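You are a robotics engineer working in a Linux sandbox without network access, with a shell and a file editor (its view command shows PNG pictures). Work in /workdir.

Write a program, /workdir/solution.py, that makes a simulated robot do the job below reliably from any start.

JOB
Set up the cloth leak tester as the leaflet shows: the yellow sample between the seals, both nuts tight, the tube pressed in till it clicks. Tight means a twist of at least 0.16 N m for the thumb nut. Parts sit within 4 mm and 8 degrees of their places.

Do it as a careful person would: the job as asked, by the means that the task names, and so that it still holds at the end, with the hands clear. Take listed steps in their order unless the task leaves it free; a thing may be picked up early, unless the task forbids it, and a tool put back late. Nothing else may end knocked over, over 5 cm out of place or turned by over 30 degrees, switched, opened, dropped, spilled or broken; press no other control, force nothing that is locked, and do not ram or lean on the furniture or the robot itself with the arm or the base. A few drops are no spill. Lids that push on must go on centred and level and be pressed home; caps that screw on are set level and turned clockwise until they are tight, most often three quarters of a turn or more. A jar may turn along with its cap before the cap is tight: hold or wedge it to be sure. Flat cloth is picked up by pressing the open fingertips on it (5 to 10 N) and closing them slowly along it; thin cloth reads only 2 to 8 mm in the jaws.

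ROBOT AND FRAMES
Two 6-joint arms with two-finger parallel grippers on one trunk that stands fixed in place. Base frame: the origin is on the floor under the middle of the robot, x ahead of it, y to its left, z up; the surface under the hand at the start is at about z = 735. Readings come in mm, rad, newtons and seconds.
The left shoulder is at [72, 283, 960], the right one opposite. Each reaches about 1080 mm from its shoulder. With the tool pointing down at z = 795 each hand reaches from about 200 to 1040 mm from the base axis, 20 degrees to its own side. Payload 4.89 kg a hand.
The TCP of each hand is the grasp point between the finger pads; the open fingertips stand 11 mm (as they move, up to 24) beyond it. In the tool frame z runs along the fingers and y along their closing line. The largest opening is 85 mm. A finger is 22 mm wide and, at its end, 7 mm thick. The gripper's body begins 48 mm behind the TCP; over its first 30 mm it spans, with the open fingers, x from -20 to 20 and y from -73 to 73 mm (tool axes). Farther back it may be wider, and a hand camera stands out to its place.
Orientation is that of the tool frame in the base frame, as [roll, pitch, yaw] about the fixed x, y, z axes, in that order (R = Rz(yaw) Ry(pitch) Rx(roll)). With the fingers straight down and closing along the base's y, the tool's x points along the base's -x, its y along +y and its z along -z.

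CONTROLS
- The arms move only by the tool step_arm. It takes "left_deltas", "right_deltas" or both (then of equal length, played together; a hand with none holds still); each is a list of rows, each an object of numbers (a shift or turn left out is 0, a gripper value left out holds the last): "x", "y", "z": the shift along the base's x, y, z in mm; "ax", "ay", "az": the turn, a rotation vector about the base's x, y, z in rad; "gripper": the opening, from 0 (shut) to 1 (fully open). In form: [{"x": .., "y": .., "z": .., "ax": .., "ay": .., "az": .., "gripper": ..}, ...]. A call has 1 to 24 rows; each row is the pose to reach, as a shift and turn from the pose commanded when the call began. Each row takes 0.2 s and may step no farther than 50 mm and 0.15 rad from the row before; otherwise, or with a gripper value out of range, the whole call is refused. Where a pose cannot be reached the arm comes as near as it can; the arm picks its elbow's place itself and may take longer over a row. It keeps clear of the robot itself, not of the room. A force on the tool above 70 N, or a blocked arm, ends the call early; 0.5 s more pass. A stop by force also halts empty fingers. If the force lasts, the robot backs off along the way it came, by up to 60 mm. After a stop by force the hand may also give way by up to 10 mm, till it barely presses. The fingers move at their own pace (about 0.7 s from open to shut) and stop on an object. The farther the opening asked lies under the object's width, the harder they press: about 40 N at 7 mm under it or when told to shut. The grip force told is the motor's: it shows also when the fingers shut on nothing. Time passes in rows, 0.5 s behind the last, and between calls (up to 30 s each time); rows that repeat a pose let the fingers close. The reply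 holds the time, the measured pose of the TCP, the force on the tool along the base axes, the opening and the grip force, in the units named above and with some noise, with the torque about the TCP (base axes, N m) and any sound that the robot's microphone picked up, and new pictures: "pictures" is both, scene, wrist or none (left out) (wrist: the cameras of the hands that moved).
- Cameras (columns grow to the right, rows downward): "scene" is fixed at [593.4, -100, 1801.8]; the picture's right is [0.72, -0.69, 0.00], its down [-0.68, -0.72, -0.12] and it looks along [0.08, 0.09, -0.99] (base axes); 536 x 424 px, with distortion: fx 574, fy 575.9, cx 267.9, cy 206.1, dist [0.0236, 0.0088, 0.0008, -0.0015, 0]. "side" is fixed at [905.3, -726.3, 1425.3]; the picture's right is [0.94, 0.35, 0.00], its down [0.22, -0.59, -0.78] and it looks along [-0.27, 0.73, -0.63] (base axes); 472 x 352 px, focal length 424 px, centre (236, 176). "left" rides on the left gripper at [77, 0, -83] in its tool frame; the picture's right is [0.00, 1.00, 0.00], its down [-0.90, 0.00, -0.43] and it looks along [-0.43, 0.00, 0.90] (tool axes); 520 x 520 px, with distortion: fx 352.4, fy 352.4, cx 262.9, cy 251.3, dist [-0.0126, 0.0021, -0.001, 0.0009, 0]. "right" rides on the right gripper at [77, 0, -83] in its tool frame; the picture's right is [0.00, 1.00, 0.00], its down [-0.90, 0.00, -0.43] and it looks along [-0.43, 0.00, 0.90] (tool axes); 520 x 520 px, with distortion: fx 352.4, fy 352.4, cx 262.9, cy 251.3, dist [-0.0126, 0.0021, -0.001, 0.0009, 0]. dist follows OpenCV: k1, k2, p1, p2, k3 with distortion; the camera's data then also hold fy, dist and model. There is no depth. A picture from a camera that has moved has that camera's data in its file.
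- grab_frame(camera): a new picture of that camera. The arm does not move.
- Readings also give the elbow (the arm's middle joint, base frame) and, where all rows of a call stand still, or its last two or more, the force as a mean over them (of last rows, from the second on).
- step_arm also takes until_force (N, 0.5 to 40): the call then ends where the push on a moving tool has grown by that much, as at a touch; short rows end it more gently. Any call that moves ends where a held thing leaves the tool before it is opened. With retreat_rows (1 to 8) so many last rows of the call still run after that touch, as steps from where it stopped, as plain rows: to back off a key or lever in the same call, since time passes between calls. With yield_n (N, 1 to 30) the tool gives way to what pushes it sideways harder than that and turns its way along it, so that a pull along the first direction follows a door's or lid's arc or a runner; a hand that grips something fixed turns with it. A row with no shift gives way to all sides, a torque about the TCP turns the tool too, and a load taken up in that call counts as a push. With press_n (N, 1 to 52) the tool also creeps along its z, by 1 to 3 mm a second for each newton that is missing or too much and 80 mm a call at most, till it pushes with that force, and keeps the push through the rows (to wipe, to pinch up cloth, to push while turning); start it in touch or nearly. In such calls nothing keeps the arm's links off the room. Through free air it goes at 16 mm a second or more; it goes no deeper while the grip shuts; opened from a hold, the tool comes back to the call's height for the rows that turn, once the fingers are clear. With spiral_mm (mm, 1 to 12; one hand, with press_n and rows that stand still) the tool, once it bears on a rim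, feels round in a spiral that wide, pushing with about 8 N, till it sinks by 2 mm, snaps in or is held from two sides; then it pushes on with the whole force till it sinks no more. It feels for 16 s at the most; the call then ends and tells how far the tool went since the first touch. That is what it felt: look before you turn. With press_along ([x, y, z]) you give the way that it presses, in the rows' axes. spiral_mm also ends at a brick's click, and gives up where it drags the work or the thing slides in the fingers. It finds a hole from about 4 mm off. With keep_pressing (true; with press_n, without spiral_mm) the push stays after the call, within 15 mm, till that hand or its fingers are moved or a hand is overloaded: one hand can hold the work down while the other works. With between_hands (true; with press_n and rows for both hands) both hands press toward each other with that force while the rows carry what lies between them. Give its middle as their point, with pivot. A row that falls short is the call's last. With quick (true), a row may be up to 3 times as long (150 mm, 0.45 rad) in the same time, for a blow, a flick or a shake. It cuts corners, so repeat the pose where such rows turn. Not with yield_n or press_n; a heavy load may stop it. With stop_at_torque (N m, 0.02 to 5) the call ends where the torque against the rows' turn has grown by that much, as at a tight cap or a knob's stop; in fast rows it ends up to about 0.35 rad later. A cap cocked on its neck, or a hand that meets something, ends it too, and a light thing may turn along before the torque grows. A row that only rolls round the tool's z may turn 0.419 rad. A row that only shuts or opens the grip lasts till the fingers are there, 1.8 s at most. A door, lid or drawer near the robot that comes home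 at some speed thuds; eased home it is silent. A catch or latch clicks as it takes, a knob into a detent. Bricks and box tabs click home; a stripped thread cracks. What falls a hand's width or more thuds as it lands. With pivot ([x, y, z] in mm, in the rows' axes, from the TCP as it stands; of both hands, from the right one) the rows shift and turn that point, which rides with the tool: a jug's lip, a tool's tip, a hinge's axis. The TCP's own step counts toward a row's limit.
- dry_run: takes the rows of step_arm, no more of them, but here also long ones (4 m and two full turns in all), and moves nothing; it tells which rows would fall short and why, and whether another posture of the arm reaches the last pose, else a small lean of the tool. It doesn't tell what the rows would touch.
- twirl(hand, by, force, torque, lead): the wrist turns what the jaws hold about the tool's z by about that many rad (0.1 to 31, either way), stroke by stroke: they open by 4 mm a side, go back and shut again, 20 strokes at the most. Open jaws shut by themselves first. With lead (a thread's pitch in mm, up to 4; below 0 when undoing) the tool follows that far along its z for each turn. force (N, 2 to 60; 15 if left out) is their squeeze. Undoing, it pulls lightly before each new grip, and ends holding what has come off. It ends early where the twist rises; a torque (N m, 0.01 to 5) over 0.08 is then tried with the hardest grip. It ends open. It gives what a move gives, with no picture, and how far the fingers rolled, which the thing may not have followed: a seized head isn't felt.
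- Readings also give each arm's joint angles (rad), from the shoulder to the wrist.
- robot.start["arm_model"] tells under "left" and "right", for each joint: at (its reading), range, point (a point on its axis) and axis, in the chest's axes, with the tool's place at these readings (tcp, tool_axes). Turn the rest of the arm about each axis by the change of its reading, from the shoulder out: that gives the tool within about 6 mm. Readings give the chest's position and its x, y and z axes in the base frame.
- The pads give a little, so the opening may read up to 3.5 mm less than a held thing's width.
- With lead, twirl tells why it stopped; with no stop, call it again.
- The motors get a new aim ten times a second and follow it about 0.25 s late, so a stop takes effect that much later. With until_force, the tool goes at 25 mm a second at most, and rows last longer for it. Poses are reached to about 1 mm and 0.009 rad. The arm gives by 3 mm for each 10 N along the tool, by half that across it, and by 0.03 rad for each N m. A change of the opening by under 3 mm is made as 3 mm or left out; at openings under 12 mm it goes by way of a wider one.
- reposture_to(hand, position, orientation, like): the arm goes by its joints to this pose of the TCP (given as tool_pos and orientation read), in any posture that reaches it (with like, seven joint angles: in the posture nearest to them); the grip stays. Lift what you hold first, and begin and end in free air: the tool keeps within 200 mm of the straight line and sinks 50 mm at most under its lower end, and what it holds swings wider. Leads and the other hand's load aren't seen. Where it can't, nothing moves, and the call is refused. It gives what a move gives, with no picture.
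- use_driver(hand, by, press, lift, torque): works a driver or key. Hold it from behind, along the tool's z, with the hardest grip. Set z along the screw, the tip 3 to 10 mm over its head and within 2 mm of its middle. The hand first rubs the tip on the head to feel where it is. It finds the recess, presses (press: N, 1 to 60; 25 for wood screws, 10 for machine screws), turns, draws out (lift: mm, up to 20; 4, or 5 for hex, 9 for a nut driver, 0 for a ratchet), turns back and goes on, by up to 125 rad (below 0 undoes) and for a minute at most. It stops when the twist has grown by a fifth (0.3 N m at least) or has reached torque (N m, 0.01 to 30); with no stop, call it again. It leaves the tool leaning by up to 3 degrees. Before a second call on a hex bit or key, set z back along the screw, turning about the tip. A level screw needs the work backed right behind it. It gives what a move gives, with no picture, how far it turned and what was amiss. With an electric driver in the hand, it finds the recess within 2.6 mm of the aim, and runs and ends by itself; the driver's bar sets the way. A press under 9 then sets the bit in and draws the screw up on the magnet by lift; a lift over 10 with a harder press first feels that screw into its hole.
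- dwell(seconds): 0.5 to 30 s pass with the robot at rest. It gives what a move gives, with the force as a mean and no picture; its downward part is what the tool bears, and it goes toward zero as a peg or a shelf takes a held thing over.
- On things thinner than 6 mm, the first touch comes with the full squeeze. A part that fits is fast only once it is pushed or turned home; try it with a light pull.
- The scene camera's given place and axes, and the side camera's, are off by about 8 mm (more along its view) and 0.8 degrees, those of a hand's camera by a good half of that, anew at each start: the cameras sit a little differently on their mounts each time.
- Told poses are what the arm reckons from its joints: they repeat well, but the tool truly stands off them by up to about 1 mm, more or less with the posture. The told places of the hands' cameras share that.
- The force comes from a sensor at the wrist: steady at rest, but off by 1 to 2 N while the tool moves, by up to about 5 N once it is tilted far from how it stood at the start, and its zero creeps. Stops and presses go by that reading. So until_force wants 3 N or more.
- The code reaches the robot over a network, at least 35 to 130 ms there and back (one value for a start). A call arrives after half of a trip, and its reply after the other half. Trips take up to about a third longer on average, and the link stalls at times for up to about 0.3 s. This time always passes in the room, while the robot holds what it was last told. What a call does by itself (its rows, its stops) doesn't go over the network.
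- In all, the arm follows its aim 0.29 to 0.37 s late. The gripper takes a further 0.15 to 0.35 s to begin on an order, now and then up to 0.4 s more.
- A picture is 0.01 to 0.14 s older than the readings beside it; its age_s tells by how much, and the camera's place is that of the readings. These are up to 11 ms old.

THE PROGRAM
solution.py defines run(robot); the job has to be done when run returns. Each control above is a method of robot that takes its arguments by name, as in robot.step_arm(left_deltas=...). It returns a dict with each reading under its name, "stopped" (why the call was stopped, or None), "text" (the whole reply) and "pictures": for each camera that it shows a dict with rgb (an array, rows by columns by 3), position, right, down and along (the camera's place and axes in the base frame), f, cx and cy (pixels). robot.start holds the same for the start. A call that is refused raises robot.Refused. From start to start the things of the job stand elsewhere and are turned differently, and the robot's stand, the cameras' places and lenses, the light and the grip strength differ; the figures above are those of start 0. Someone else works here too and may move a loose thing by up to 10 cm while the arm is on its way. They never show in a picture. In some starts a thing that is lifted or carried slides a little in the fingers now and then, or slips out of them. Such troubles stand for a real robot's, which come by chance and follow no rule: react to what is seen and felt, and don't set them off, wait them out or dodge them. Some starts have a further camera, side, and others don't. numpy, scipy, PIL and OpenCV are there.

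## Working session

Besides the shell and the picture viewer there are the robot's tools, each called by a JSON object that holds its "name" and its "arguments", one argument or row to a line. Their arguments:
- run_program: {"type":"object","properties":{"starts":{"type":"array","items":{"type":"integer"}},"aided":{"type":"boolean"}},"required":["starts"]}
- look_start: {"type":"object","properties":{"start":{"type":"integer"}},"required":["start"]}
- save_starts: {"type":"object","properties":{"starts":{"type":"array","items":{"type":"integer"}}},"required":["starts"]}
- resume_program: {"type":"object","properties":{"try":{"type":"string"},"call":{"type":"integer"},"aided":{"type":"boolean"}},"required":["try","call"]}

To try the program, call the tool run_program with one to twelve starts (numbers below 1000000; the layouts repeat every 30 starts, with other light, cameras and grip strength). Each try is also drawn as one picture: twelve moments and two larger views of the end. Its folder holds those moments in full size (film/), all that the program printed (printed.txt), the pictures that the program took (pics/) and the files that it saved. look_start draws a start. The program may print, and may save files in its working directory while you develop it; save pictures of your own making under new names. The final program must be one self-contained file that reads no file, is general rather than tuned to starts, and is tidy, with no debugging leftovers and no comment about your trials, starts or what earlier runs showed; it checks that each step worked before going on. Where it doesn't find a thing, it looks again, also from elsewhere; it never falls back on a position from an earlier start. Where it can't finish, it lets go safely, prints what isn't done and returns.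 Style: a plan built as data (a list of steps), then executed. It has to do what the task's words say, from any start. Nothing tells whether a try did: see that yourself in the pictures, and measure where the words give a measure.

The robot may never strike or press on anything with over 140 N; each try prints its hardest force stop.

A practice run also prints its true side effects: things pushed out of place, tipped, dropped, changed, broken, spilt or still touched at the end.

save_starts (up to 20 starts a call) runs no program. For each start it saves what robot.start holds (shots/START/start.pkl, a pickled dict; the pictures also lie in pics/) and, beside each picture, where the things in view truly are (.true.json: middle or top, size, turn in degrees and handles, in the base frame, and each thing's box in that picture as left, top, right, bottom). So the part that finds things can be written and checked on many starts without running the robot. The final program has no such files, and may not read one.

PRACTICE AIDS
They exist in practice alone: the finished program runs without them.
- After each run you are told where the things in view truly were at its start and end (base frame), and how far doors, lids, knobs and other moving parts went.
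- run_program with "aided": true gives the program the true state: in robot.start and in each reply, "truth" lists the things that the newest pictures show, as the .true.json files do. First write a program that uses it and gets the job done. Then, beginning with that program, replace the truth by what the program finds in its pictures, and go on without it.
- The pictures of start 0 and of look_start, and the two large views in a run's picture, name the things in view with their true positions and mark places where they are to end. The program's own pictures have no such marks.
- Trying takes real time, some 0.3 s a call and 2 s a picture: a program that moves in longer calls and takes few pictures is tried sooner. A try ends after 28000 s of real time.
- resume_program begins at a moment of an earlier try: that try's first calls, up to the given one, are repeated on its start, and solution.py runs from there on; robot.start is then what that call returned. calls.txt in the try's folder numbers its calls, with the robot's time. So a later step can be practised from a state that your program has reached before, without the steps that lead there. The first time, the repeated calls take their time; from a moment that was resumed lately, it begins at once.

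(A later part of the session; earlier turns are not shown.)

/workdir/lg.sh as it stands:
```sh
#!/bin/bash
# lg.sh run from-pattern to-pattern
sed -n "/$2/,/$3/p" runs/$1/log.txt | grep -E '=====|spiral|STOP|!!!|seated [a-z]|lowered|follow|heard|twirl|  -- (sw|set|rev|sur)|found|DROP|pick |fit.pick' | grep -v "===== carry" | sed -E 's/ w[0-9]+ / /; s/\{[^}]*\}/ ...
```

{"name": "resume_program", "arguments": {
  "try": "032_start275",
  "call": 313
}}

```text
start 275: the program ran to its end; ended at 1139 s after 65 calls; force stops 0; side effects: none; picture: runs/033_start275/film.png
truly, at the start (base frame, mm): drip cup middle [920.0, -42.0, 769.0], turned -33.0 degrees; leg sleeve middle [755.0, -197.0, 773.0], turned 116.0 degrees; leg sleeve middle [694.0, -37.0, 773.0], turned -145.0 degrees; well plate middle [647.0, 53.0, 769.0], turned -45.0 degrees; seal ring middle [771.0, 78.0, 757.0], turned -45.0 degrees; seal ring middle [711.0, 138.0, 757.0], turned -45.0 degrees; cloth sample hoop middle [651.0, 198.0, 758.0], turned -45.0 degrees; clamp plate middle [972.0, -272.0, 766.0], turned -45.0 degrees; funnel middle [940.0, -446.0, 776.0], turned 135.0 degrees; thumb nut middle [852.0, -308.0, 753.0], turned -45.0 degrees; thumb nut middle [902.0, -357.0, 753.0], turned -45.0 degrees; sight tube middle [1008.0, -152.0, 821.0], turned -45.0 degrees; tester base middle [824.0, -95.0, 807.0], turned -45.0 degrees; grey work board middle [810.0, -110.0, 753.0], turned -45.0 degrees
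truly, at the end (base frame, mm): drip cup middle [824.0, -96.0, 785.0], turned 41.0 degrees; leg sleeve middle [783.0, -54.0, 789.0], turned 98.0 degrees; leg sleeve middle [865.0, -136.0, 789.0], turned 81.0 degrees; well plate middle [824.0, -95.0, 832.0], turned -45.0 degrees; seal ring middle [825.0, -96.0, 843.0], turned -105.0 degrees; seal ring middle [823.0, -95.0, 828.0], turned -75.0 degrees; cloth sample hoop middle [825.0, -96.0, 835.0], turned -84.0 degrees; clamp plate middle [824.0, -95.0, 859.0], turned -45.0 degrees; funnel middle [940.0, -446.0, 776.0], turned 135.0 degrees; thumb nut middle [783.0, -54.0, 862.0], turned -85.0 degrees; thumb nut middle [902.0, -357.0, 753.0], turned -45.0 degrees; sight tube middle [1008.0, -152.0, 821.0], turned -45.0 degrees
truly, parts that move: door turns from 0 (shut) to 100 (open) degrees: 0 at the start, 0 to 0 on the way, 0 at the end
```

{"name": "resume_program", "arguments": {
  "try": "032_start274",
  "call": 238
}}

```text
start 274: the program crashed; ended at 3227 s after 289 calls; force stops 0; side effects: none; picture: runs/034_start274/film.png
truly, at the start (base frame, mm): drip cup middle [353.0, -45.0, 769.0], turned -151.0 degrees; leg sleeve middle [369.0, -178.0, 773.0], turned 62.0 degrees; leg sleeve middle [344.0, -120.0, 773.0], turned -169.0 degrees; well plate middle [495.0, 130.0, 769.0], turned -90.0 degrees; seal ring middle [600.0, 60.0, 757.0], turned -90.0 degrees; seal ring middle [600.0, 145.0, 757.0], turned -90.0 degrees; cloth sample hoop middle [600.0, 230.0, 758.0], turned -90.0 degrees; clamp plate middle [495.0, -330.0, 766.0], turned -90.0 degrees; funnel middle [623.0, -331.0, 776.0], turned -73.0 degrees; thumb nut middle [385.0, -270.0, 753.0], turned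 -90.0 degrees; thumb nut middle [385.0, -340.0, 753.0], turned -90.0 degrees; sight tube middle [605.0, -270.0, 821.0], turned -90.0 degrees; tester leaflet middle [776.0, -93.0, 868.0], turned -91.0 degrees; tester base middle [515.0, -100.0, 807.0], turned -90.0 degrees; grey work board middle [495.0, -100.0, 753.0], turned -90.0 degrees
truly, at the end (base frame, mm): drip cup middle [515.0, -100.0, 785.0], turned 179.0 degrees; leg sleeve middle [515.0, -158.0, 789.0], turned 81.0 degrees; leg sleeve middle [515.0, -42.0, 789.0], turned -172.0 degrees; well plate middle [515.0, -100.0, 832.0], turned -90.0 degrees; seal ring middle [516.0, -100.0, 843.0], turned -150.0 degrees; seal ring middle [515.0, -100.0, 828.0], turned -119.0 degrees; cloth sample hoop middle [515.0, -100.0, 835.0], turned -163.0 degrees; clamp plate middle [515.0, -100.0, 859.0], turned -90.0 degrees; funnel middle [623.0, -331.0, 776.0], turned -73.0 degrees; thumb nut middle [515.0, -42.0, 862.0], turned 170.0 degrees; thumb nut middle [516.0, -158.0, 862.0], turned 165.0 degrees; sight tube middle [605.0, -270.0, 821.0], turned -90.0 degrees; tester base middle [515.0, -100.0, 807.0], turned -90.0 degrees; grey work board middle [495.0, -100.0, 753.0], turned -90.0 degrees; tester leaflet middle [776.0, -93.0, 868.0], turned -91.0 degrees
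t804 Trouble: the nut 2 is not between the fingers
t829 Trouble: the nut 2 is not between the fingers
t1097 Trouble: the nut 2 did not come tight
t1334 Trouble: the nut 2 did not come tight
t1570 Trouble: the nut 2 did not come tight
t1808 Trouble: the nut 2 did not come tight
t2044 Trouble: the nut 2 did not come tight
t2279 Trouble: the nut 2 did not come tight
t2514 Trouble: the nut 2 did not come tight
t2750 Trouble: the nut 2 did not come tight
t2986 Trouble: the nut 2 did not come tight
t3222 Trouble: the nut 2 did not come tight
Traceback (most recent call last):
  File "solution.py", line 11, in run
    for step in PLAN[a:b]: job.persist(lambda n: job.carry_out(step))
                           ~~~~~~~~~~~^^^^^^^^^^^^^^^^^^^^^^^^^^^^^^^
  File "/workdir/core.py", line 1856, in persist
    raise Trouble("too many attempts have failed")
core.Trouble: too many attempts have failed
```

{"name": "resume_program", "arguments": {
  "try": "032_start285",
  "call": 171
}}

```text
start 285: the program ran to its end; ended at 630 s after 30 calls; force stops 0; side effects: none; picture: runs/035_start285/film.png
truly, at the start (base frame, mm): drip cup middle [318.0, -646.0, 769.0], turned -97.0 degrees; leg sleeve middle [503.0, -419.0, 773.0], turned -79.0 degrees; leg sleeve middle [310.0, -207.0, 773.0], turned -95.0 degrees; well plate middle [445.0, -320.0, 769.0], turned -90.0 degrees; seal ring middle [550.0, -390.0, 757.0], turned -90.0 degrees; seal ring middle [550.0, -305.0, 757.0], turned -90.0 degrees; cloth sample hoop middle [550.0, -220.0, 758.0], turned -90.0 degrees; clamp plate middle [445.0, -780.0, 766.0], turned -90.0 degrees; funnel middle [603.0, -873.0, 776.0], turned 178.0 degrees; thumb nut middle [335.0, -720.0, 753.0], turned -90.0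 degrees; thumb nut middle [332.0, -774.0, 753.0], turned -141.0 degrees; sight tube middle [555.0, -720.0, 821.0], turned -90.0 degrees
truly, at the end (base frame, mm): drip cup middle [465.0, -550.0, 785.0], turned -21.0 degrees; leg sleeve middle [465.0, -492.0, 789.0], turned -99.0 degrees; leg sleeve middle [465.0, -608.0, 789.0], turned 98.0 degrees; well plate middle [465.0, -550.0, 832.0], turned -90.0 degrees; seal ring middle [550.0, -390.0, 757.0], turned -90.0 degrees; seal ring middle [550.0, -305.0, 757.0], turned -90.0 degrees; cloth sample hoop middle [550.0, -220.0, 758.0], turned -90.0 degrees; clamp plate middle [445.0, -780.0, 766.0], turned -90.0 degrees; funnel middle [603.0, -873.0, 776.0], turned 178.0 degrees; thumb nut middle [335.0, -720.0, 753.0], turned -90.0 degrees; thumb nut middle [332.0, -774.0, 753.0], turned -141.0 degrees; sight tube middle [555.0, -720.0, 821.0], turned -90.0 degrees
```

```bash
cd /workdir && cp core_v4.py solution.py; ./lg.sh 034_start274 'carry_out' 'did not come' 130 | head -36; echo; ./lg.sh 033_start275 'carry_out' 'zzz' 130 | head -36
```

```text
 found 0.75 [168.4 54.5 7. ] tilt 0
 follow nut 2 0.77 [168.4 54.5 6.5] tilt 0
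 fit[pick_up] nut 2 0.30 tool deg [0. 0. 0.]
 fit[pick_up] nut 2 0.38 tool deg [-0. -0. -0.]
!!! Trouble: the nut 2 is not between the fingers
 follow nut 2 0.74 [168.4 54.6 5.3] tilt 0
 fit[pick_up] nut 2 0.29 tool deg [0. 0. 0.]
 fit[pick_up] nut 2 0.35 tool deg [ 0. -0. 0.]
!!! Trouble: the nut 2 is not between the fingers
 follow nut 2 0.59 [168.4 54.5 3.4] tilt 0
 fit[pick_up] nut 2 0.17 tool deg [-0. 0. 0.]
 fit[pick_up] nut 2 0.43 tool deg [ 0. -0. -0.]
 lowered to [ 58.09 0.23 103.3 ]
 seated nut 2 0.60 [-2.2 2.2]
 seated nut 2 0.49 [-1.8 2.1]
43 t906 twirl err [ 0.1 -0.3 -1.2] z 881.2 w 43.9 0.0 fingers rolled: 6.283 | strokes: 3
 seated nut 2 0.26 [-0.1 0.2]
46 t938 twirl err [-0.3 0.8 -0.3] z 882.8 w 43.6 0.1 fingers rolled: 6.283 | strokes: 3
 seated nut 2 0.27 [-0.4 0.1]
49 t969 twirl err [0.4 0.1 0.1] z 882.9 w 43.6 0.1 fingers rolled: 6.283 | strokes: 3
 seated nut 2 0.25 [-0.8 0.1]
52 t1001 twirl err [-0.1 0.3 0.2] z 882.2 w 43.6 0.0 fingers rolled: 6.283 | strokes: 3
 seated nut 2 0.26 [-1. 0.2]
55 t1032 twirl err [ 0. -0.3 -0.3] z 882.1 w 43.2 0.1 fingers rolled: 6.283 | strokes: 3
 seated nut 2 0.30 [-1.3 2.7]
58 t1064 twirl err [-0.6 -0.6 0.1] z 882.1 w 42.5 0.0 fingers rolled: 6.283 | strokes: 3
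 seated nut 2 0.26 [0.5 0.1]
61 t1095 twirl err [-0.3 -0.1 -0.1] z 881.9 w 42.5 0.1 fingers rolled: 6.283 | strokes: 3
!!! Trouble: the nut 2 did not come tight
 seated nut 2 0.47 [-1.8 1.6]
68 t1138 twirl err [-0.5 -0.4 0.2] z 881.9 w 43.9 0.1 fingers rolled: 6.283 | strokes: 3
 seated nut 2 0.37 [-1.6 2.3]
71 t1171 twirl err [0. 0.5 0. ] z 881.9 w 43.9 0.1 fingers rolled: 6.283 | strokes: 3
 seated nut 2 0.38 [-1.6 2.3]
74 t1203 twirl err [0.2 0.1 0. ] z 881.9 w 43.9 0.2 fingers rolled: 6.283 | strokes: 3
 seated nut 2 0.36 [-1.5 2.4]

 found 0.73 [ -79.3 -142.3 7.5] tilt 180
 pick right cost 2.9 hand tilt 20 hold tilt 160
 follow nut 1 0.84 [ -79.3 -142.4 7.7] tilt 180
 pick right cost 2.9 hand tilt 20 hold tilt 160
 fit[pick_up] nut 1 0.80 tool deg [ 0. -0. -0.]
 fit[pick_up] nut 1 0.80 tool deg [ 0. -0. -0.]
 -- set_down
18 t864 19r err [-0.3 0.3 9.2] z 766.0 w 28.1 37.3 STOP row 13: force 
 lowered to [ 34.5 -143.64 15.41]
 -- review
 pick right cost 2.3 hand tilt 50 hold tilt 40
 follow nut 1 0.79 [ 30.4 -120.2 16.1] tilt 90
 pick right cost 2.2 hand tilt 50 hold tilt 40
 fit[pick_up] nut 1 0.71 tool deg [ 0.1 0.1 -0. ]
 fit[pick_up] nut 1 0.71 tool deg [ 0. 0.1 -0. ]
44 t932 20r err [-0.1 -0.5 20.2] z 897.7 w 28.1 31.1 STOP row 8: force 
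 lowered to [-58.24 -0.01 122.06]
46 t939 3r err [-2.3 -1. -6.6] z 891.1 w 28.1 31.0 STOP row 3: it sank and bears again, or is held from two sides the right tool w
47 t940 10r err [ 0. -0.1 12. ] z 891.1 w 28.1 30.8 STOP row 4: force 
 lowered to [-57.84 1.78 114.28]
 seated nut 1 0.80 [6.7 0.9]
 seated nut 1 0.86 [7.4 2. ]
55 t1018 twirl err [ 0.3 0.6 -2.5] z 886.7 w 42.2 0.1 fingers rolled: 17.977 | strokes: 7
 seated nut 1 0.77 [3.8 0.9]
58 t1083 twirl err [-0.3 -0.4 -2.2] z 883.6 w 42.2 0.0 fingers rolled: 15.708 | strokes: 6
 seated nut 1 0.75 [0.8 0.9]
61 t1131 twirl err [-0.7 -0.7 -0.6] z 882.2 w 42.2 0.0 STOP the twist at the wrist rose to the torque asked for fingers rolled: 6.
 seated nut 1 0.80 [-0.6 1.7]
 seated nut 1 0.83 [-1.1 1.3]
```

```bash
cd /workdir && ls && wc -l src/* core.py solution.py && cmp core.py core_v7.py; cmp solution.py core_v4.py; ls runs | tail -30
```

```text
__pycache__
build.py
core.py
core_v4.py
core_v5.py
core_v6.py
core_v7.py
dev_solution.py
devutil.py
e1.py
e2.py
e3.py
e4.py
e5.py
e6.py
e7.py
e8.py
e9.py
edit.py
exp_carry.py
exp_seal.py
fake.py
harness.py
he4.npy
inject_solution.py
lg.sh
lib0.py
m1.py
m2.py
m3.py
m4.py
meas.py
mont.py
o1.txt
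o2.txt
o3.txt
ov.py
overview.py
p30.py
p31.py
p32.py
p33.py
p34.py
p35.py
p36.py
p37.py
p38.py
p39.py
p40.py
p41.py
p42.py
p43.py
p44.py
p45.py
p46.py
p47.py
p48.py
p49.py
p50.py
p51.py
pics
pics_util.py
plot.py
runs
sheet.py
shots
solution.py
solution_keep.py
src
src_v1
src_v2
src_v3
src_v4
src_v5
start0
t1.py
t10.py
t11.py
t12.py
t13.py
t14.py
t15.py
t16.py
t17.py
t18.py
t19.py
t2.py
t20.py
t21.py
t22.py
t23.py
t24.py
t25.py
t26.py
t27.py
t28.py
t29.py
t3.py
t30.py
t31.py
t32.py
t33.py
t34.py
t35.py
t36.py
t37.py
t38.py
t39.py
t4.py
t40.py
t41.py
t42.py
t43.py
t44.py
t45.py
t46.py
t47.py
t48.py
t49.py
t5.py
t50.py
t51.py
t52.py
t53.py
t54.py
t6.py
t7.py
t8.py
t9.py
table.py
v
   100 src/10_geometry.py
   260 src/20_shapes.py
    91 src/30_body.py
   303 src/40_vision.py
   173 src/50_world.py
   252 src/60_arm.py
   125 src/65_grasp.py
    40 src/70_job.py
   534 src/80_run.py
  1878 core.py
  1816 solution.py
  5572 total
025_start257
025_start259
025_start260
026_start254
026_start260
027_start161
028_start161
029_start262
029_start263
029_start264
029_start266
029_start267
029_start268
030_start263
031_start262
032_start269
032_start273
032_start274
032_start275
032_start276
032_start277
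032_start280
032_start282
032_start283
032_start285
032_start288
032_start295
033_start275
034_start274
035_start285
```

```bash
cd /workdir && cat src/40_vision.py src/50_world.py
```

```text
# ------------------------------------------------------------------------------------------ vision

MAYBE = 0.3     # agreement with the pictures from which on a guess is worth a closer look
SURE = 0.5      # from which on a thing counts as found
GOOD = 0.66     # and from which on no better guess is looked for

REACHES = (5, 4, 3, 2.5, 2, 2)      # pixels within which edges are sought, round by round
WIDE_REACHES = (8, 6) + REACHES

# Colours against the grey of the board: ranges of log(red / green), log(green / blue), log(brightness).
COLOURS = {
    "red": ((0.55, 3), (-0.3, 0.55), (-1.2, 1.5)),
    "orange": ((0.35, 3), (0.45, 5), (-1.3, 1.5)),
    "yellow": ((-0.1, 0.35), (0.5, 5), (-0.4, 1.5)),
    "brass": ((-0.15, 0.4), (0.3, 5), (-1.2, 1.5)),
    "blue": ((-2, -0.2), (-0.8, -0.05), (-1.3, 0.7)),
    "glass": ((-0.5, -0.03), (-0.3, 0.09), (-0.1, 1.2)),
    "white": ((-0.12, 0.12), (-0.12, 0.18), (0.03, 2)),
    "metal": ((-0.12, 0.12), (-0.15, 0.12), (-0.3, 2)),
    "black": ((-0.35, 0.25), (-0.35, 0.3), (-5, -0.3)),
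    "any": ((-9, 9), (-9, 9), (-9, 9)),
    "grey": ((-0.08, 0.08), (-0.08, 0.08), (-0.4, 0.4)),
}


def sample(image, pixels):
    """The image at a 2-D array of pixel places; zero outside of it."""
    return cv2.remap(image, np.asarray(pixels, np.float32), None, cv2.INTER_LINEAR)


def doubled(directions):
    """Directions at twice their angle, so that opposite ones come out the same."""
    x, y = directions.T
    return np.c_[x * x - y * y, 2 * x * y]


class View:
    """One picture, freed of its distortion. `mount` is the camera's offset from its told place."""

    def __init__(self, picture, board=None, mount=np.eye(4), tool=None, fingers=None):
        axes = np.array([picture["right"], picture["down"], picture["along"]], float).T
        self.told = frame(picture["position"], turn(turn_of(axes))) if tool is None else tool @ CAMERA
        self.picture, self.board, self.mount, self.fingers = picture, board, mount, fingers
        self.lens = np.array([[picture["f"], 0, picture["cx"]],
                              [0, picture.get("fy", picture["f"]), picture["cy"]], [0, 0, 1]], float)
        rgb = np.asarray(picture["rgb"], np.float32)
        self.size = np.array(rgb.shape[1::-1])
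        bent = cv2.initUndistortRectifyMap(self.lens, np.array(picture.get("dist", [0] * 5), float), None,
                                           self.lens, tuple(map(int, self.size)), cv2.CV_32FC1)
        self.image = cv2.GaussianBlur(cv2.remap(rgb, *bent, cv2.INTER_CUBIC, borderMode=cv2.BORDER_REPLICATE),
                                      (0, 0), 0.7)
        self.painted = {}

    @property
    def pose(self):
        return self.told @ self.mount

    @property
    def eye(self):
        return self.pose[:3, 3]

    @property
    def matrix(self):
        return self.lens @ inverse(self.pose)[:3]

    def project(self, points):
        matrix = self.matrix
        rays = points @ matrix[:, :3].T + matrix[:, 3]
        return rays[..., :2] / np.maximum(rays[..., 2:], 1e-3)

    def shows(self, points, others=()):
        pixels = self.project(points)
        seen = ((pixels > 4) & (pixels < self.size - 5)).all(-1)
        for thing in [*others, self.fingers]:
            if thing is not None and seen.any():
                seen[seen] = ~thing.hides(points[seen], self.eye)
        return seen

    def outline(self, thing):
        """Points on the thing's outline, their pixels, and the directions across the outline there."""
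        rows = thing.shape.outline(carry(inverse(thing.pose), [self.eye])[0])
        points = carry(thing.pose, rows[:, :3])
        pixels = self.project(points)
        along = unit(self.project(points + 0.1 * rows[:, 3:] @ thing.pose[:3, :3].T) - pixels)
        return points, pixels, np.c_[-along[:, 1], along[:, 0]]

    def edges(self, thing, others, reach):
        """Pairs the thing's outline with the nearest clear edges within `reach` pixels.

        Gives the points, the directions across, how far off the edges lie, and how clear they are.
        """
        points, pixels, across = self.outline(thing)
        seen = self.shows(points, others)
        points, pixels, across = points[seen], pixels[seen], across[seen]
        if not len(points):
            return points, across, np.zeros(0), np.zeros(0)
        steps = np.arange(-reach - 1, reach + 1.1, 0.5)
        track = pixels[:, None] + steps[:, None] * across[:, None]
        along = (across[:, ::-1] * (1, -1))[:, None]
        profile = sum(sample(self.image, track + side * along) for side in (-1.2, 0, 1.2)) / 3
        slope = norm(profile[:, 2:] - profile[:, :-2])
        before, here, after, steps = slope[:, :-2], slope[:, 1:-1], slope[:, 2:], steps[2:-2]
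        clear = np.where((here > before) & (here >= after), here ** 2 / (here ** 2 + thing.shape.contrast ** 2), 0)
        best = np.arange(len(points)), (clear * np.exp(-1.2 * (steps / reach) ** 2)).argmax(1)
        bow = np.minimum(before[best] - 2 * here[best] + after[best], -1e-6)
        off = steps[best[1]] + np.clip(0.25 * (before[best] - after[best]) / bow, -0.5, 0.5)
        return points, across, off, clear[best]

    @cached_property
    def free(self):
        """1 where the picture is not covered by the fingers."""
        coarse = self.size // 4
        pixels = grid(np.arange(coarse[1]), np.arange(coarse[0]))[:, ::-1] * 4 + 1.5
        rays = np.c_[pixels, np.ones(len(pixels))] @ inverse(self.lens).T
        free = self.shows(carry(self.pose, 400 * rays)).reshape(coarse[::-1]).astype(np.float32)
        return cv2.resize(cv2.erode(free, np.ones((3, 3))), tuple(map(int, self.size)))

    @cached_property
    def grain(self):
        """For each pixel the direction of the edge there (as a doubled angle), and whether it is free."""
        dx, dy = (cv2.Sobel(self.image, -1, *order, scale=1 / 8) for order in ((1, 0), (0, 1)))
        xx, xy, yy = (dx * dx).sum(2), (dx * dy).sum(2), (dy * dy).sum(2)
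        grain = cv2.GaussianBlur(np.dstack([xx - yy, 2 * xy]) / (xx + yy + 6 ** 2)[..., None], (0, 0), 0.8)
        return np.dstack([grain * self.free[..., None], self.free])

    @cached_property
    def tones(self):
        """The picture's colours against the board's grey, or against its own middle tone."""
        logs = np.log(np.maximum(self.image, 0) + 6)
        tones = np.dstack([logs[..., 0] - logs[..., 1], logs[..., 1] - logs[..., 2], logs.mean(2)])
        found = tones[::8, ::8].reshape(-1, 3)
        found = found[found[:, :2].sum(1) < np.percentile(found[:, :2].sum(1), 50)]
        if self.board is not None:
            points = carry(self.board, grid(np.arange(-405, 410, 10), np.arange(-150, 155, 10), [0]))
            points = points[self.shows(points)]
            if len(points) > 60:
                found = sample(tones, self.project(points)[None])[0]
        return tones - np.median(found, 0)

    def colour(self, name):
        """For each pixel how well it has that colour, from 0 to 1."""
        if name not in self.painted:
            low, high = np.array(COLOURS[name], np.float32).T
            inside = np.minimum(self.tones - low, high - self.tones) / np.float32([0.08, 0.08, 0.2])
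            share = inside.min(2) + 0.5
            if name == "glass":     # it takes on the colour of what is behind it, but shows as a bluer stripe
                redness = cv2.GaussianBlur(self.tones[..., 0], (0, 0), 2)
                stripe = cv2.morphologyEx(redness, cv2.MORPH_BLACKHAT, np.ones((51, 51), np.uint8))
                share = np.maximum(np.maximum(share, 0.1), (stripe - 0.025) / 0.04)
            self.painted[name] = np.clip(share, 0, 1) * self.free
        return self.painted[name]

    def paint(self, thing):
        """The points on the thing that face the camera and should have its telling colour."""
        points = carry(thing.pose, thing.shape.paint[1])
        return points[~thing.hides(points, self.eye)]


def best_of(guesses):
    return max((guess for guess in guesses if guess), key=lambda guess: guess.match, default=None)


def fit(thing, views, doubt, others=(), axes=np.eye(3), reaches=REACHES):
    """The thing at the pose that best suits the pictures.

    `doubt` is how far its present pose may be off: three shifts and three turns, along `axes`.
    """
    basis = np.kron(np.eye(2), axes)
    trust = basis @ np.diag(1 / np.square(doubt)) @ basis.T
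    gone = np.zeros(6)
    for reach in reaches:
        normal, rest = trust.copy(), -trust @ gone
        for view in views:
            points, across, off, clear = view.edges(thing, others, reach)
            pull = np.stack([((view.project(points + 0.1 * axis) - view.project(points)) * across).sum(1) / 0.1
                             for axis in (X, Y, Z)], 1)
            rows = np.c_[pull, np.cross(points - thing.middle, pull)]
            weight = clear / (1 + (off / (0.3 * reach)) ** 2) ** 2
            normal += rows.T @ (rows * weight[:, None])
            rest += rows.T @ (off * weight)
        step = np.linalg.solve(normal, rest)
        thing, gone = thing.nudged(step), gone + step
    return replace(thing, match=agreement(thing, views, others), views=views)


def agreement(thing, views, others=()):
    """How well the thing at its pose agrees with the pictures, by outline and colour, from 0 to 1."""
    hits, tints = [np.zeros(8)], [np.full(2, 0.5)]
    for view in views:
        points, across, off, clear = view.edges(thing, others, 2)
        if len(points):
            grain = sample(view.grain, (view.project(points) + off[:, None] * across)[None])[0]
            aligned = np.where(grain[:, 2] < 0.5, 1, (unit(grain[:, :2]) * doubled(across)).sum(1))
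            hits.append(np.minimum(1.5 * clear, 1) * np.exp(-(off / 1.5) ** 2) * np.clip(2 * aligned - 0.7, 0, 1))
        points = view.paint(thing)
        pixels = view.project(points[view.shows(points, others)])
        if len(pixels):
            free = sample(view.free, pixels[None])[0] > 0.9
            tints.append(sample(view.colour(thing.shape.paint[0]), pixels[None])[0][free])
    return np.concatenate(hits).mean() * min(1, 0.4 + 1.2 * np.concatenate(tints).mean())


def scan(thing, views, shifts):
    """How much the pictures speak for the thing at each of the shifts from its pose."""
    def spread(view, points, moves):
        """For each move a row with the pixel columns of the moved points, and one with their pixel rows."""
        fixed = np.float32(view.matrix @ np.c_[points, np.ones(len(points))].T)
        x, y, depth = fixed[:, None] + np.float32(view.matrix[:, :3] @ moves.T)[..., None]
        depth = np.maximum(depth, 1)
        return x / depth, y / depth, cv2.INTER_LINEAR

    if len(shifts) > 20000:
        return np.concatenate([scan(thing, views, half) for half in np.array_split(shifts, 2)])
    middle = thing.middle + shifts.mean(0)
    views = [view for view in views if (np.abs(view.project(middle) - view.size / 2) < view.size * 0.7).all()]
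    edge, tint, count, area = np.zeros((4, len(shifts)))
    for view in views:
        points = view.paint(thing)
        if len(points):
            pixels = spread(view, points[::1 + len(points) // 16], shifts)
            tint += cv2.remap(view.colour(thing.shape.paint[0]), *pixels).mean(1)
            area += cv2.remap(view.free, *pixels).mean(1)
    tint = (tint + 0.02) / (area + 0.05)
    likely = tint > 0.15
    for view in views if likely.any() else ():
        points, _, across = view.outline(thing)
        few = slice(None, None, 1 + len(points) // 90)
        grain = cv2.remap(view.grain, *spread(view, points[few], shifts[likely]))
        weights = np.c_[doubled(across[few]), np.zeros(grain.shape[1])]
        edge[likely] += grain.reshape(len(grain), -1) @ np.float32(weights.ravel() / len(weights))
        count[likely] += grain[..., 2].mean(1)
    return edge / (count + 0.25) * np.minimum(1, 0.3 + 1.2 * tint)


def seek(thing, views, shifts, doubt, others=(), axes=np.eye(3), turns=((0, 0, 0),), reaches=(4, 3, 2.5, 2, 2)):
    """The thing fitted to the pictures, starting from the best of these shifts and turns along `axes`."""
    shifts = shifts @ axes.T
    starts = [thing.nudged(np.r_[0, 0, 0, axes @ step]) for step in turns]
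    scores = np.array([scan(start, views, shifts) for start in starts]) - 1e-5 * norm(shifts)
    which, shift = np.unravel_index(scores.argmax(), scores.shape)
    return fit(thing.at(shifted(starts[which].pose, shifts[shift])), views, doubt, others, axes, reaches)


def calibrate(base, views, mount, others):
    """Finds how the hand camera sits, and with it the base's pose, from views of the base and of the pads.

    Each view is first matched by itself. Sets `mount` and gives the base's pose.
    """
    blurred = {**views[0].picture, "rgb": np.mean([view.picture["rgb"] for view in views], 0)}
    hand = View(blurred, mount=mount, tool=np.eye(4))
    pads = seek(Thing("pads", PADS, np.eye(4)), [hand], grid(span(13, 0.5), span(13, 0.5), span(12, 3)),
                (2, 2, 4, 0.01, 0.01, 0.01), axes=CAMERA[:3, :3])
    shifts = grid(span(20, 1), span(20, 1), span(8, 8))
    alone = [seek(base, [view], shifts, (5, 5, 8, 0.02, 0.02, 0.03), others) for view in views]
    sightings = []
    for view, thing in [(hand, pads)] + list(zip(views, alone)):
        points, across, off, clear = view.edges(thing, () if view is hand else others, 2)
        if thing.match > SURE:
            sightings.append((view, carry(inverse(thing.pose), points), view.project(points) + off[:, None] * across,
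                              across * clear[:, None]))
    if len(sightings) < 5:
        raise Trouble("the base does not show well enough to calibrate the camera")
    heading = np.arctan2(base.pose[1, 0], base.pose[0, 0])

    def misfit(values):
        mount[:] = frame(values[:3], turn(values[3:6] / 400))
        pose = frame(base.pose[:3, 3] + values[6:9], turn((heading + values[9] / 400) * Z))
        errors = [((view.project(points if view is hand else carry(pose, points)) - pixels) * across).sum(1)
                  for view, points, pixels, across in sightings]
        return np.r_[np.concatenate(errors), values[:6] / 5], pose

    errors, pose = misfit(least_squares(lambda values: misfit(values)[0], np.zeros(10), loss="soft_l1", f_scale=0.5).x)
    if np.median(np.abs(errors)) > 0.6:
        raise Trouble("the views of the base do not agree")
    return pose


def find_board(views, height):
    """The rough pose of the work board, from the colours on it in pictures that may be partly covered."""
    pitch = 6
    xs, ys = np.arange(-300, 1700, pitch), np.arange(-1400, 1000, pitch)
    floor = grid(xs, ys, [height + 12]).reshape(len(xs), len(ys), 3)
    marks = {"grey": [(0, 0, *BOARD_HALF)], "blue": [(0, 20, 85, 55)], "yellow": [(-330, 105, 20, 20)],
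             "red": [(-245, 105, 22, 22), (-160, 105, 22, 22)]}
    maps = {name: np.max([sample(view.colour(name), view.project(floor)) for view in views], 0) for name in marks}
    window = span(80 * pitch, pitch)
    best = (-FAR, None)
    for yaw in np.radians(np.arange(-180, 180, 2.5)):
        local = grid(window, window) @ turn(yaw * Z)[:2, :2]
        score = 0
        for name, boxes in marks.items():
            inside, around = (np.any([(np.abs(local - box[:2]) < np.add(box[2:], margin)).all(1) for box in boxes], 0)
                              for margin in (0, 30))
            around &= ~inside
            kernel = (inside / inside.sum() - 0.7 * around / around.sum()).reshape(len(window), -1)
            weight = 1 if name in ("grey", "blue") else 0.5
            score = score + weight * cv2.matchTemplate(maps[name], kernel.astype(np.float32), cv2.TM_CCORR)
        i, j = np.unravel_index(score.argmax(), score.shape)
        if score[i, j] > best[0]:
            best = score[i, j], frame((xs[i + 80], ys[j + 80], height), turn(yaw * Z))
    return best[1]


# ------------------------------------------------------------------------- what is where, as known

# How far a pose may be off before it is fitted: three shifts and three turns.
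RESTING = (4, 4, 0.6, 0.006, 0.006, 0.1)
LEANING = (5, 5, 5, 0.25, 0.25, 0.25)
SEATED = (1.5, 1.5, 1, 0.004, 0.004, 0.01)
STANDING = (1, 1, 0.5, 0.0005, 0.0005, 0.003)
FLANKED = (2, 2, 0.6, 0.004, 0.004, 0.03)
GRIPPED = (1, 0.3, 0.4, 0.004, 0.015, 0.004)
SLID = (2, 0.3, 2, 0.004, 0.05, 0.02)
TILTS = grid(span(0.6, 0.2), span(0.6, 0.2), [0])
# How a part may have moved in the fingers: not at all, a little, or much. Swings, slides, and the doubt after them.
SLIDES = [([0], [0], GRIPPED), (span(0.08, 0.008), span(6.4, 0.4), GRIPPED), (span(0.6, 0.05), span(16, 0.8), SLID)]


class World:
    """The furniture and the last seen poses of the base and the parts."""

    def __init__(self):
        self.board = np.eye(4)
        self.things = {}
        self.lost = {}      # where the parts that have gone astray were last known to be
        self.misses = []    # tool poses at which a grip has failed
        self.sounds = []

    @property
    def base(self):
        return self.things["base"]

    def lose(self, thing):
        self.things.pop(thing.name, None)
        self.lost[thing.name] = thing.middle

    def others(self, name=None):
        return [thing for thing in self.things.values() if thing.name != name]

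    def obstacles(self, name=None):
        fixtures = [Thing("furniture", FURNITURE, self.board), Thing("holders", HOLDERS, self.board),
                    Thing("leaflet", LEAFLET, self.board @ LEAFLET_ON_BOARD), Thing("trunk", TRUNK, np.eye(4))]
        return fixtures + self.others(name)

    def spot(self, x, y, z=0):
        return carry(self.board, [(x, y, z)])[0]

    def ground(self, points, name=None):
        """The height of the table, the board or the plate that lies under each of the points."""
        heights = np.full(len(points), self.board[2, 3] - BOARD_THICK)
        for thing in self.obstacles(name)[:1] + [thing for thing in self.others(name) if not thing.shape.round]:
            _, _, z, half_x, half_y, half_z = thing.shape.solids[0, :6]
            over = (np.abs(carry(inverse(thing.pose), points)[:, :2]) < (half_x, half_y)).all(1)
            heights[over] = np.maximum(heights[over], thing.pose[2, 3] + z + half_z)
        return heights

    def depth(self, thing):
        """How far the thing reaches into the board or the table; in truth it cannot."""
        return max(-self.obstacles()[0].distance(carry(thing.pose, thing.shape.hull)).min(), 0)

    def unsunk(self, thing):
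        return thing.at(shifted(thing.pose, min(self.depth(thing), 3) * Z))

    def room(self, points, name=None):
        """How much bare board there is round each of the points, as seen from above."""
        local = carry(inverse(self.board), points) * (1, 1, 0) + 12 * Z
        to_edge = (BOARD_HALF + 25 - np.abs(local[..., :2])).min(-1)
        return np.min([to_edge] + [thing.distance(carry(self.board, local)) for thing in self.obstacles(name)[1:]], 0)

    def is_possible(self, thing, overlap=3.5):
        """Whether the thing would be over the table and clear of all else that is known."""
        furniture, holders, *obstacles = self.obstacles(thing.name)
        points = np.vstack([carry(thing.pose, thing.shape.hull), thing.middle])
        under = np.r_[thing.middle[:2], self.board[2, 3] - 3 * BOARD_THICK]
        twins = [other for other in obstacles if other.shape is thing.shape]
        return (furniture.distance(under[None])[0] < -5 < holders.distance(thing.middle[None])[0]
                and not any(twin.is_near(thing.middle, thing.shape.half.min() / 2) for twin in twins)
                and all(other.distance(points).min() > -overlap for other in obstacles))

    def exposure(self, thing, views):
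        """The largest share of the thing that a view shows against the table, and not against its own colour."""
        furniture, _, leaflet = self.obstacles()[:3]
        masks = [leaflet] + [other for other in self.others(thing.name) if other.shape.paint[0] == thing.shape.paint[0]]
        shares = [0]
        for view in views:
            points = view.paint(thing)
            if len(points):
                beyond = points + 400 * unit(points - view.eye)
                shares.append((view.shows(beyond, masks) & furniture.hides(beyond, view.eye)).mean())
        return max(shares)

    def refine(self, thing, views):
        """The thing fitted as it rests; or leaning on something, where that suits the pictures better."""
        others = self.others(thing.name)
        resting = seek(thing.settled, views, grid(span(7, 0.7), span(7, 0.7), [0]), RESTING, others)
        starts = [resting] if apart(thing.pose, thing.settled.pose)[1] < 0.02 else [resting, thing]
        guesses = [fit(start, views, LEANING, others, reaches=WIDE_REACHES) for start in starts]
        if best_of([resting, *guesses]).match < GOOD:
            shifts = grid(span(9, 1.5), span(9, 1.5), span(10, 2))
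            guesses.append(seek(thing, views, shifts, LEANING, others, turns=TILTS))
        for guess in [resting, *guesses]:
            guess.match -= 0.08 * max(self.depth(guess) - 1.5, 0)
        leaning = best_of(guesses)
        return leaning if leaning.match > resting.match + 0.07 else resting

    def rests(self, shape, tilts, turns):
        """Poses in which the shape rests at these tilts, with its middle over the origin."""
        for tilt, share in product(tilts, np.arange(turns) / turns):
            level = tilt in (0, PI)
            if share == 0 or not (level and shape.round):
                yaw = share * (PI if level or shape.reversible else 2 * PI)
                yield shape.grounded(self.board @ spun(Z, yaw) @ spun(Y, tilt))

    def search(self, name, shape, views, around=None, radius=0, any_way=False, shun=(), tile=60):
        """Looks for a thing all over the table, or round a point. Gives the best guess, if there is one."""
        middle = self.spot(0, 0) if around is None else around
        pitch = np.clip(1.5 * min(norm(view.eye - middle) / view.lens[0, 0] for view in views), 1, 2.2)
        square = grid(*[np.arange(-tile / 2, tile / 2, pitch)] * 2, [0])
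        tiles = [carry(self.board, spot + square) for spot in grid(span(600, tile), 80 + span(300, tile), [0])]
        if around is not None:
            tiles = [places[norm(places[:, :2] - around[:2]) < radius] for places in tiles]
        tiles = [np.c_[places[:, :2], self.ground(places, name)] for places in tiles if len(places)]
        guesses = []
        rests = self.rests(shape, (0,) + shape.fallen, 24) if any_way else self.rests(shape, [0], 1)
        for rest, lift, places in product(rests, (0, RAIL_HEIGHT) if shape.flat else (0,), tiles):
            thing = Thing(name, shape, shifted(rest, places[0] + lift * Z))
            score = scan(thing, views, places - places[0])
            guesses.append((score.max(), thing.at(shifted(thing.pose, places[score.argmax()] - places[0]))))
        chosen = []
        for score, thing in sorted(guesses, key=lambda guess: -guess[0])[:200]:
            rivals = sum(norm(other.middle - thing.middle) < 25 for other in chosen)
            is_new = rivals < 3 and all(norm(thing.middle - place) > 25 for place in shun)
            if (score > 0.12 and len(chosen) < 8 and is_new and self.is_possible(thing, 12 if shape.flat else 6)
                    and self.exposure(thing, views) > 0.3):
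                chosen.append(thing)
        chosen = list(filter(self.is_possible, (self.refine(thing, views) for thing in chosen)))
        for thing in chosen:
            thing.match *= min(1, self.exposure(thing, views) / 0.6)
            thing.match -= 0.1 * (thing.tilt > 3)       # overturned, it shows only some of its upright edges
        return best_of(chosen)

    def search_propped(self, name, shape, views, around, radius):
        """Looks for a thing that leans on the leaflet, with its foot on the board or in the gap behind it."""
        face = self.board @ LEAFLET_ON_BOARD @ frame(LEAFLET_THICK * Z)
        normal, along, across = face[:3, 2], *self.board[:3, :2].T
        feet = carry(self.board, grid(span(LEAFLET.half[0], 1.5), [0], np.linspace(-BOARD_THICK, 0, 4)))
        feet, guesses = feet[np.abs((feet - around) @ along) < radius], []
        tilts = np.arange(0.15, PI if shape.reversible else 2 * PI, 0.15)
        for yaw, tilt in product(PI / 2 + span(1.2, 0.2), tilts) if len(feet) else ():
            rest = shape.grounded(self.board @ spun(Z, yaw) @ spun(Y, tilt))
            gaps = (feet - face[:3, 3]) @ normal + (carry(rest, shape.hull) @ normal).min()
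            places = feet - np.outer(gaps / (across @ normal), across)
            score = scan(Thing(name, shape, shifted(rest, places[0])), views, places - places[0])
            guesses.append((score.max(), Thing(name, shape, shifted(rest, places[score.argmax()]))))
        chosen = [fit(thing, views, LEANING, self.others(name), reaches=WIDE_REACHES)
                  for score, thing in sorted(guesses, key=lambda guess: -guess[0])[:5] if score > 0.12]
        return best_of(thing for thing in chosen if self.is_possible(thing, 8))

    def find(self, name, shape, views, around=None, radius=0, shun=()):
        """The best guess at the thing, upright or fallen, if there is one worth the name."""
        thing = self.search(name, shape, views, around, radius, shun=shun)
        if thing and thing.match < 0.8:
            thing = best_of([thing, self.search(name, shape, views, thing.middle, 45, True, shun)])
        if not thing or thing.match < SURE + 0.08:
            thing = best_of([thing, self.search(name, shape, views, around, radius, True, shun)])
        return thing if thing and thing.match > MAYBE else None

    def free_rests(self, thing, rest):
        """Poses in which the thing can be put down, resting so, on bare board in front of the tester."""
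        spots = carry(self.board, grid(span(360, 30), np.arange(-120, 91, 30), [0]))
        room = self.room(spots, thing.name) - norm(thing.shape.half)
        spots = spots[np.argsort(norm(spots - self.spot(0, -80)) - 12 * np.minimum(room, 45))[:3]]
        rolls = [0, PI] if abs(rest[2, 2]) < 0.99 else [0]
        turned = np.concatenate([spun(Z, np.radians(np.arange(0, 360, 30))) @ rest @ spun(Z, roll) for roll in rolls])
        return np.concatenate([shifted(turned, spot) for spot in spots])
```

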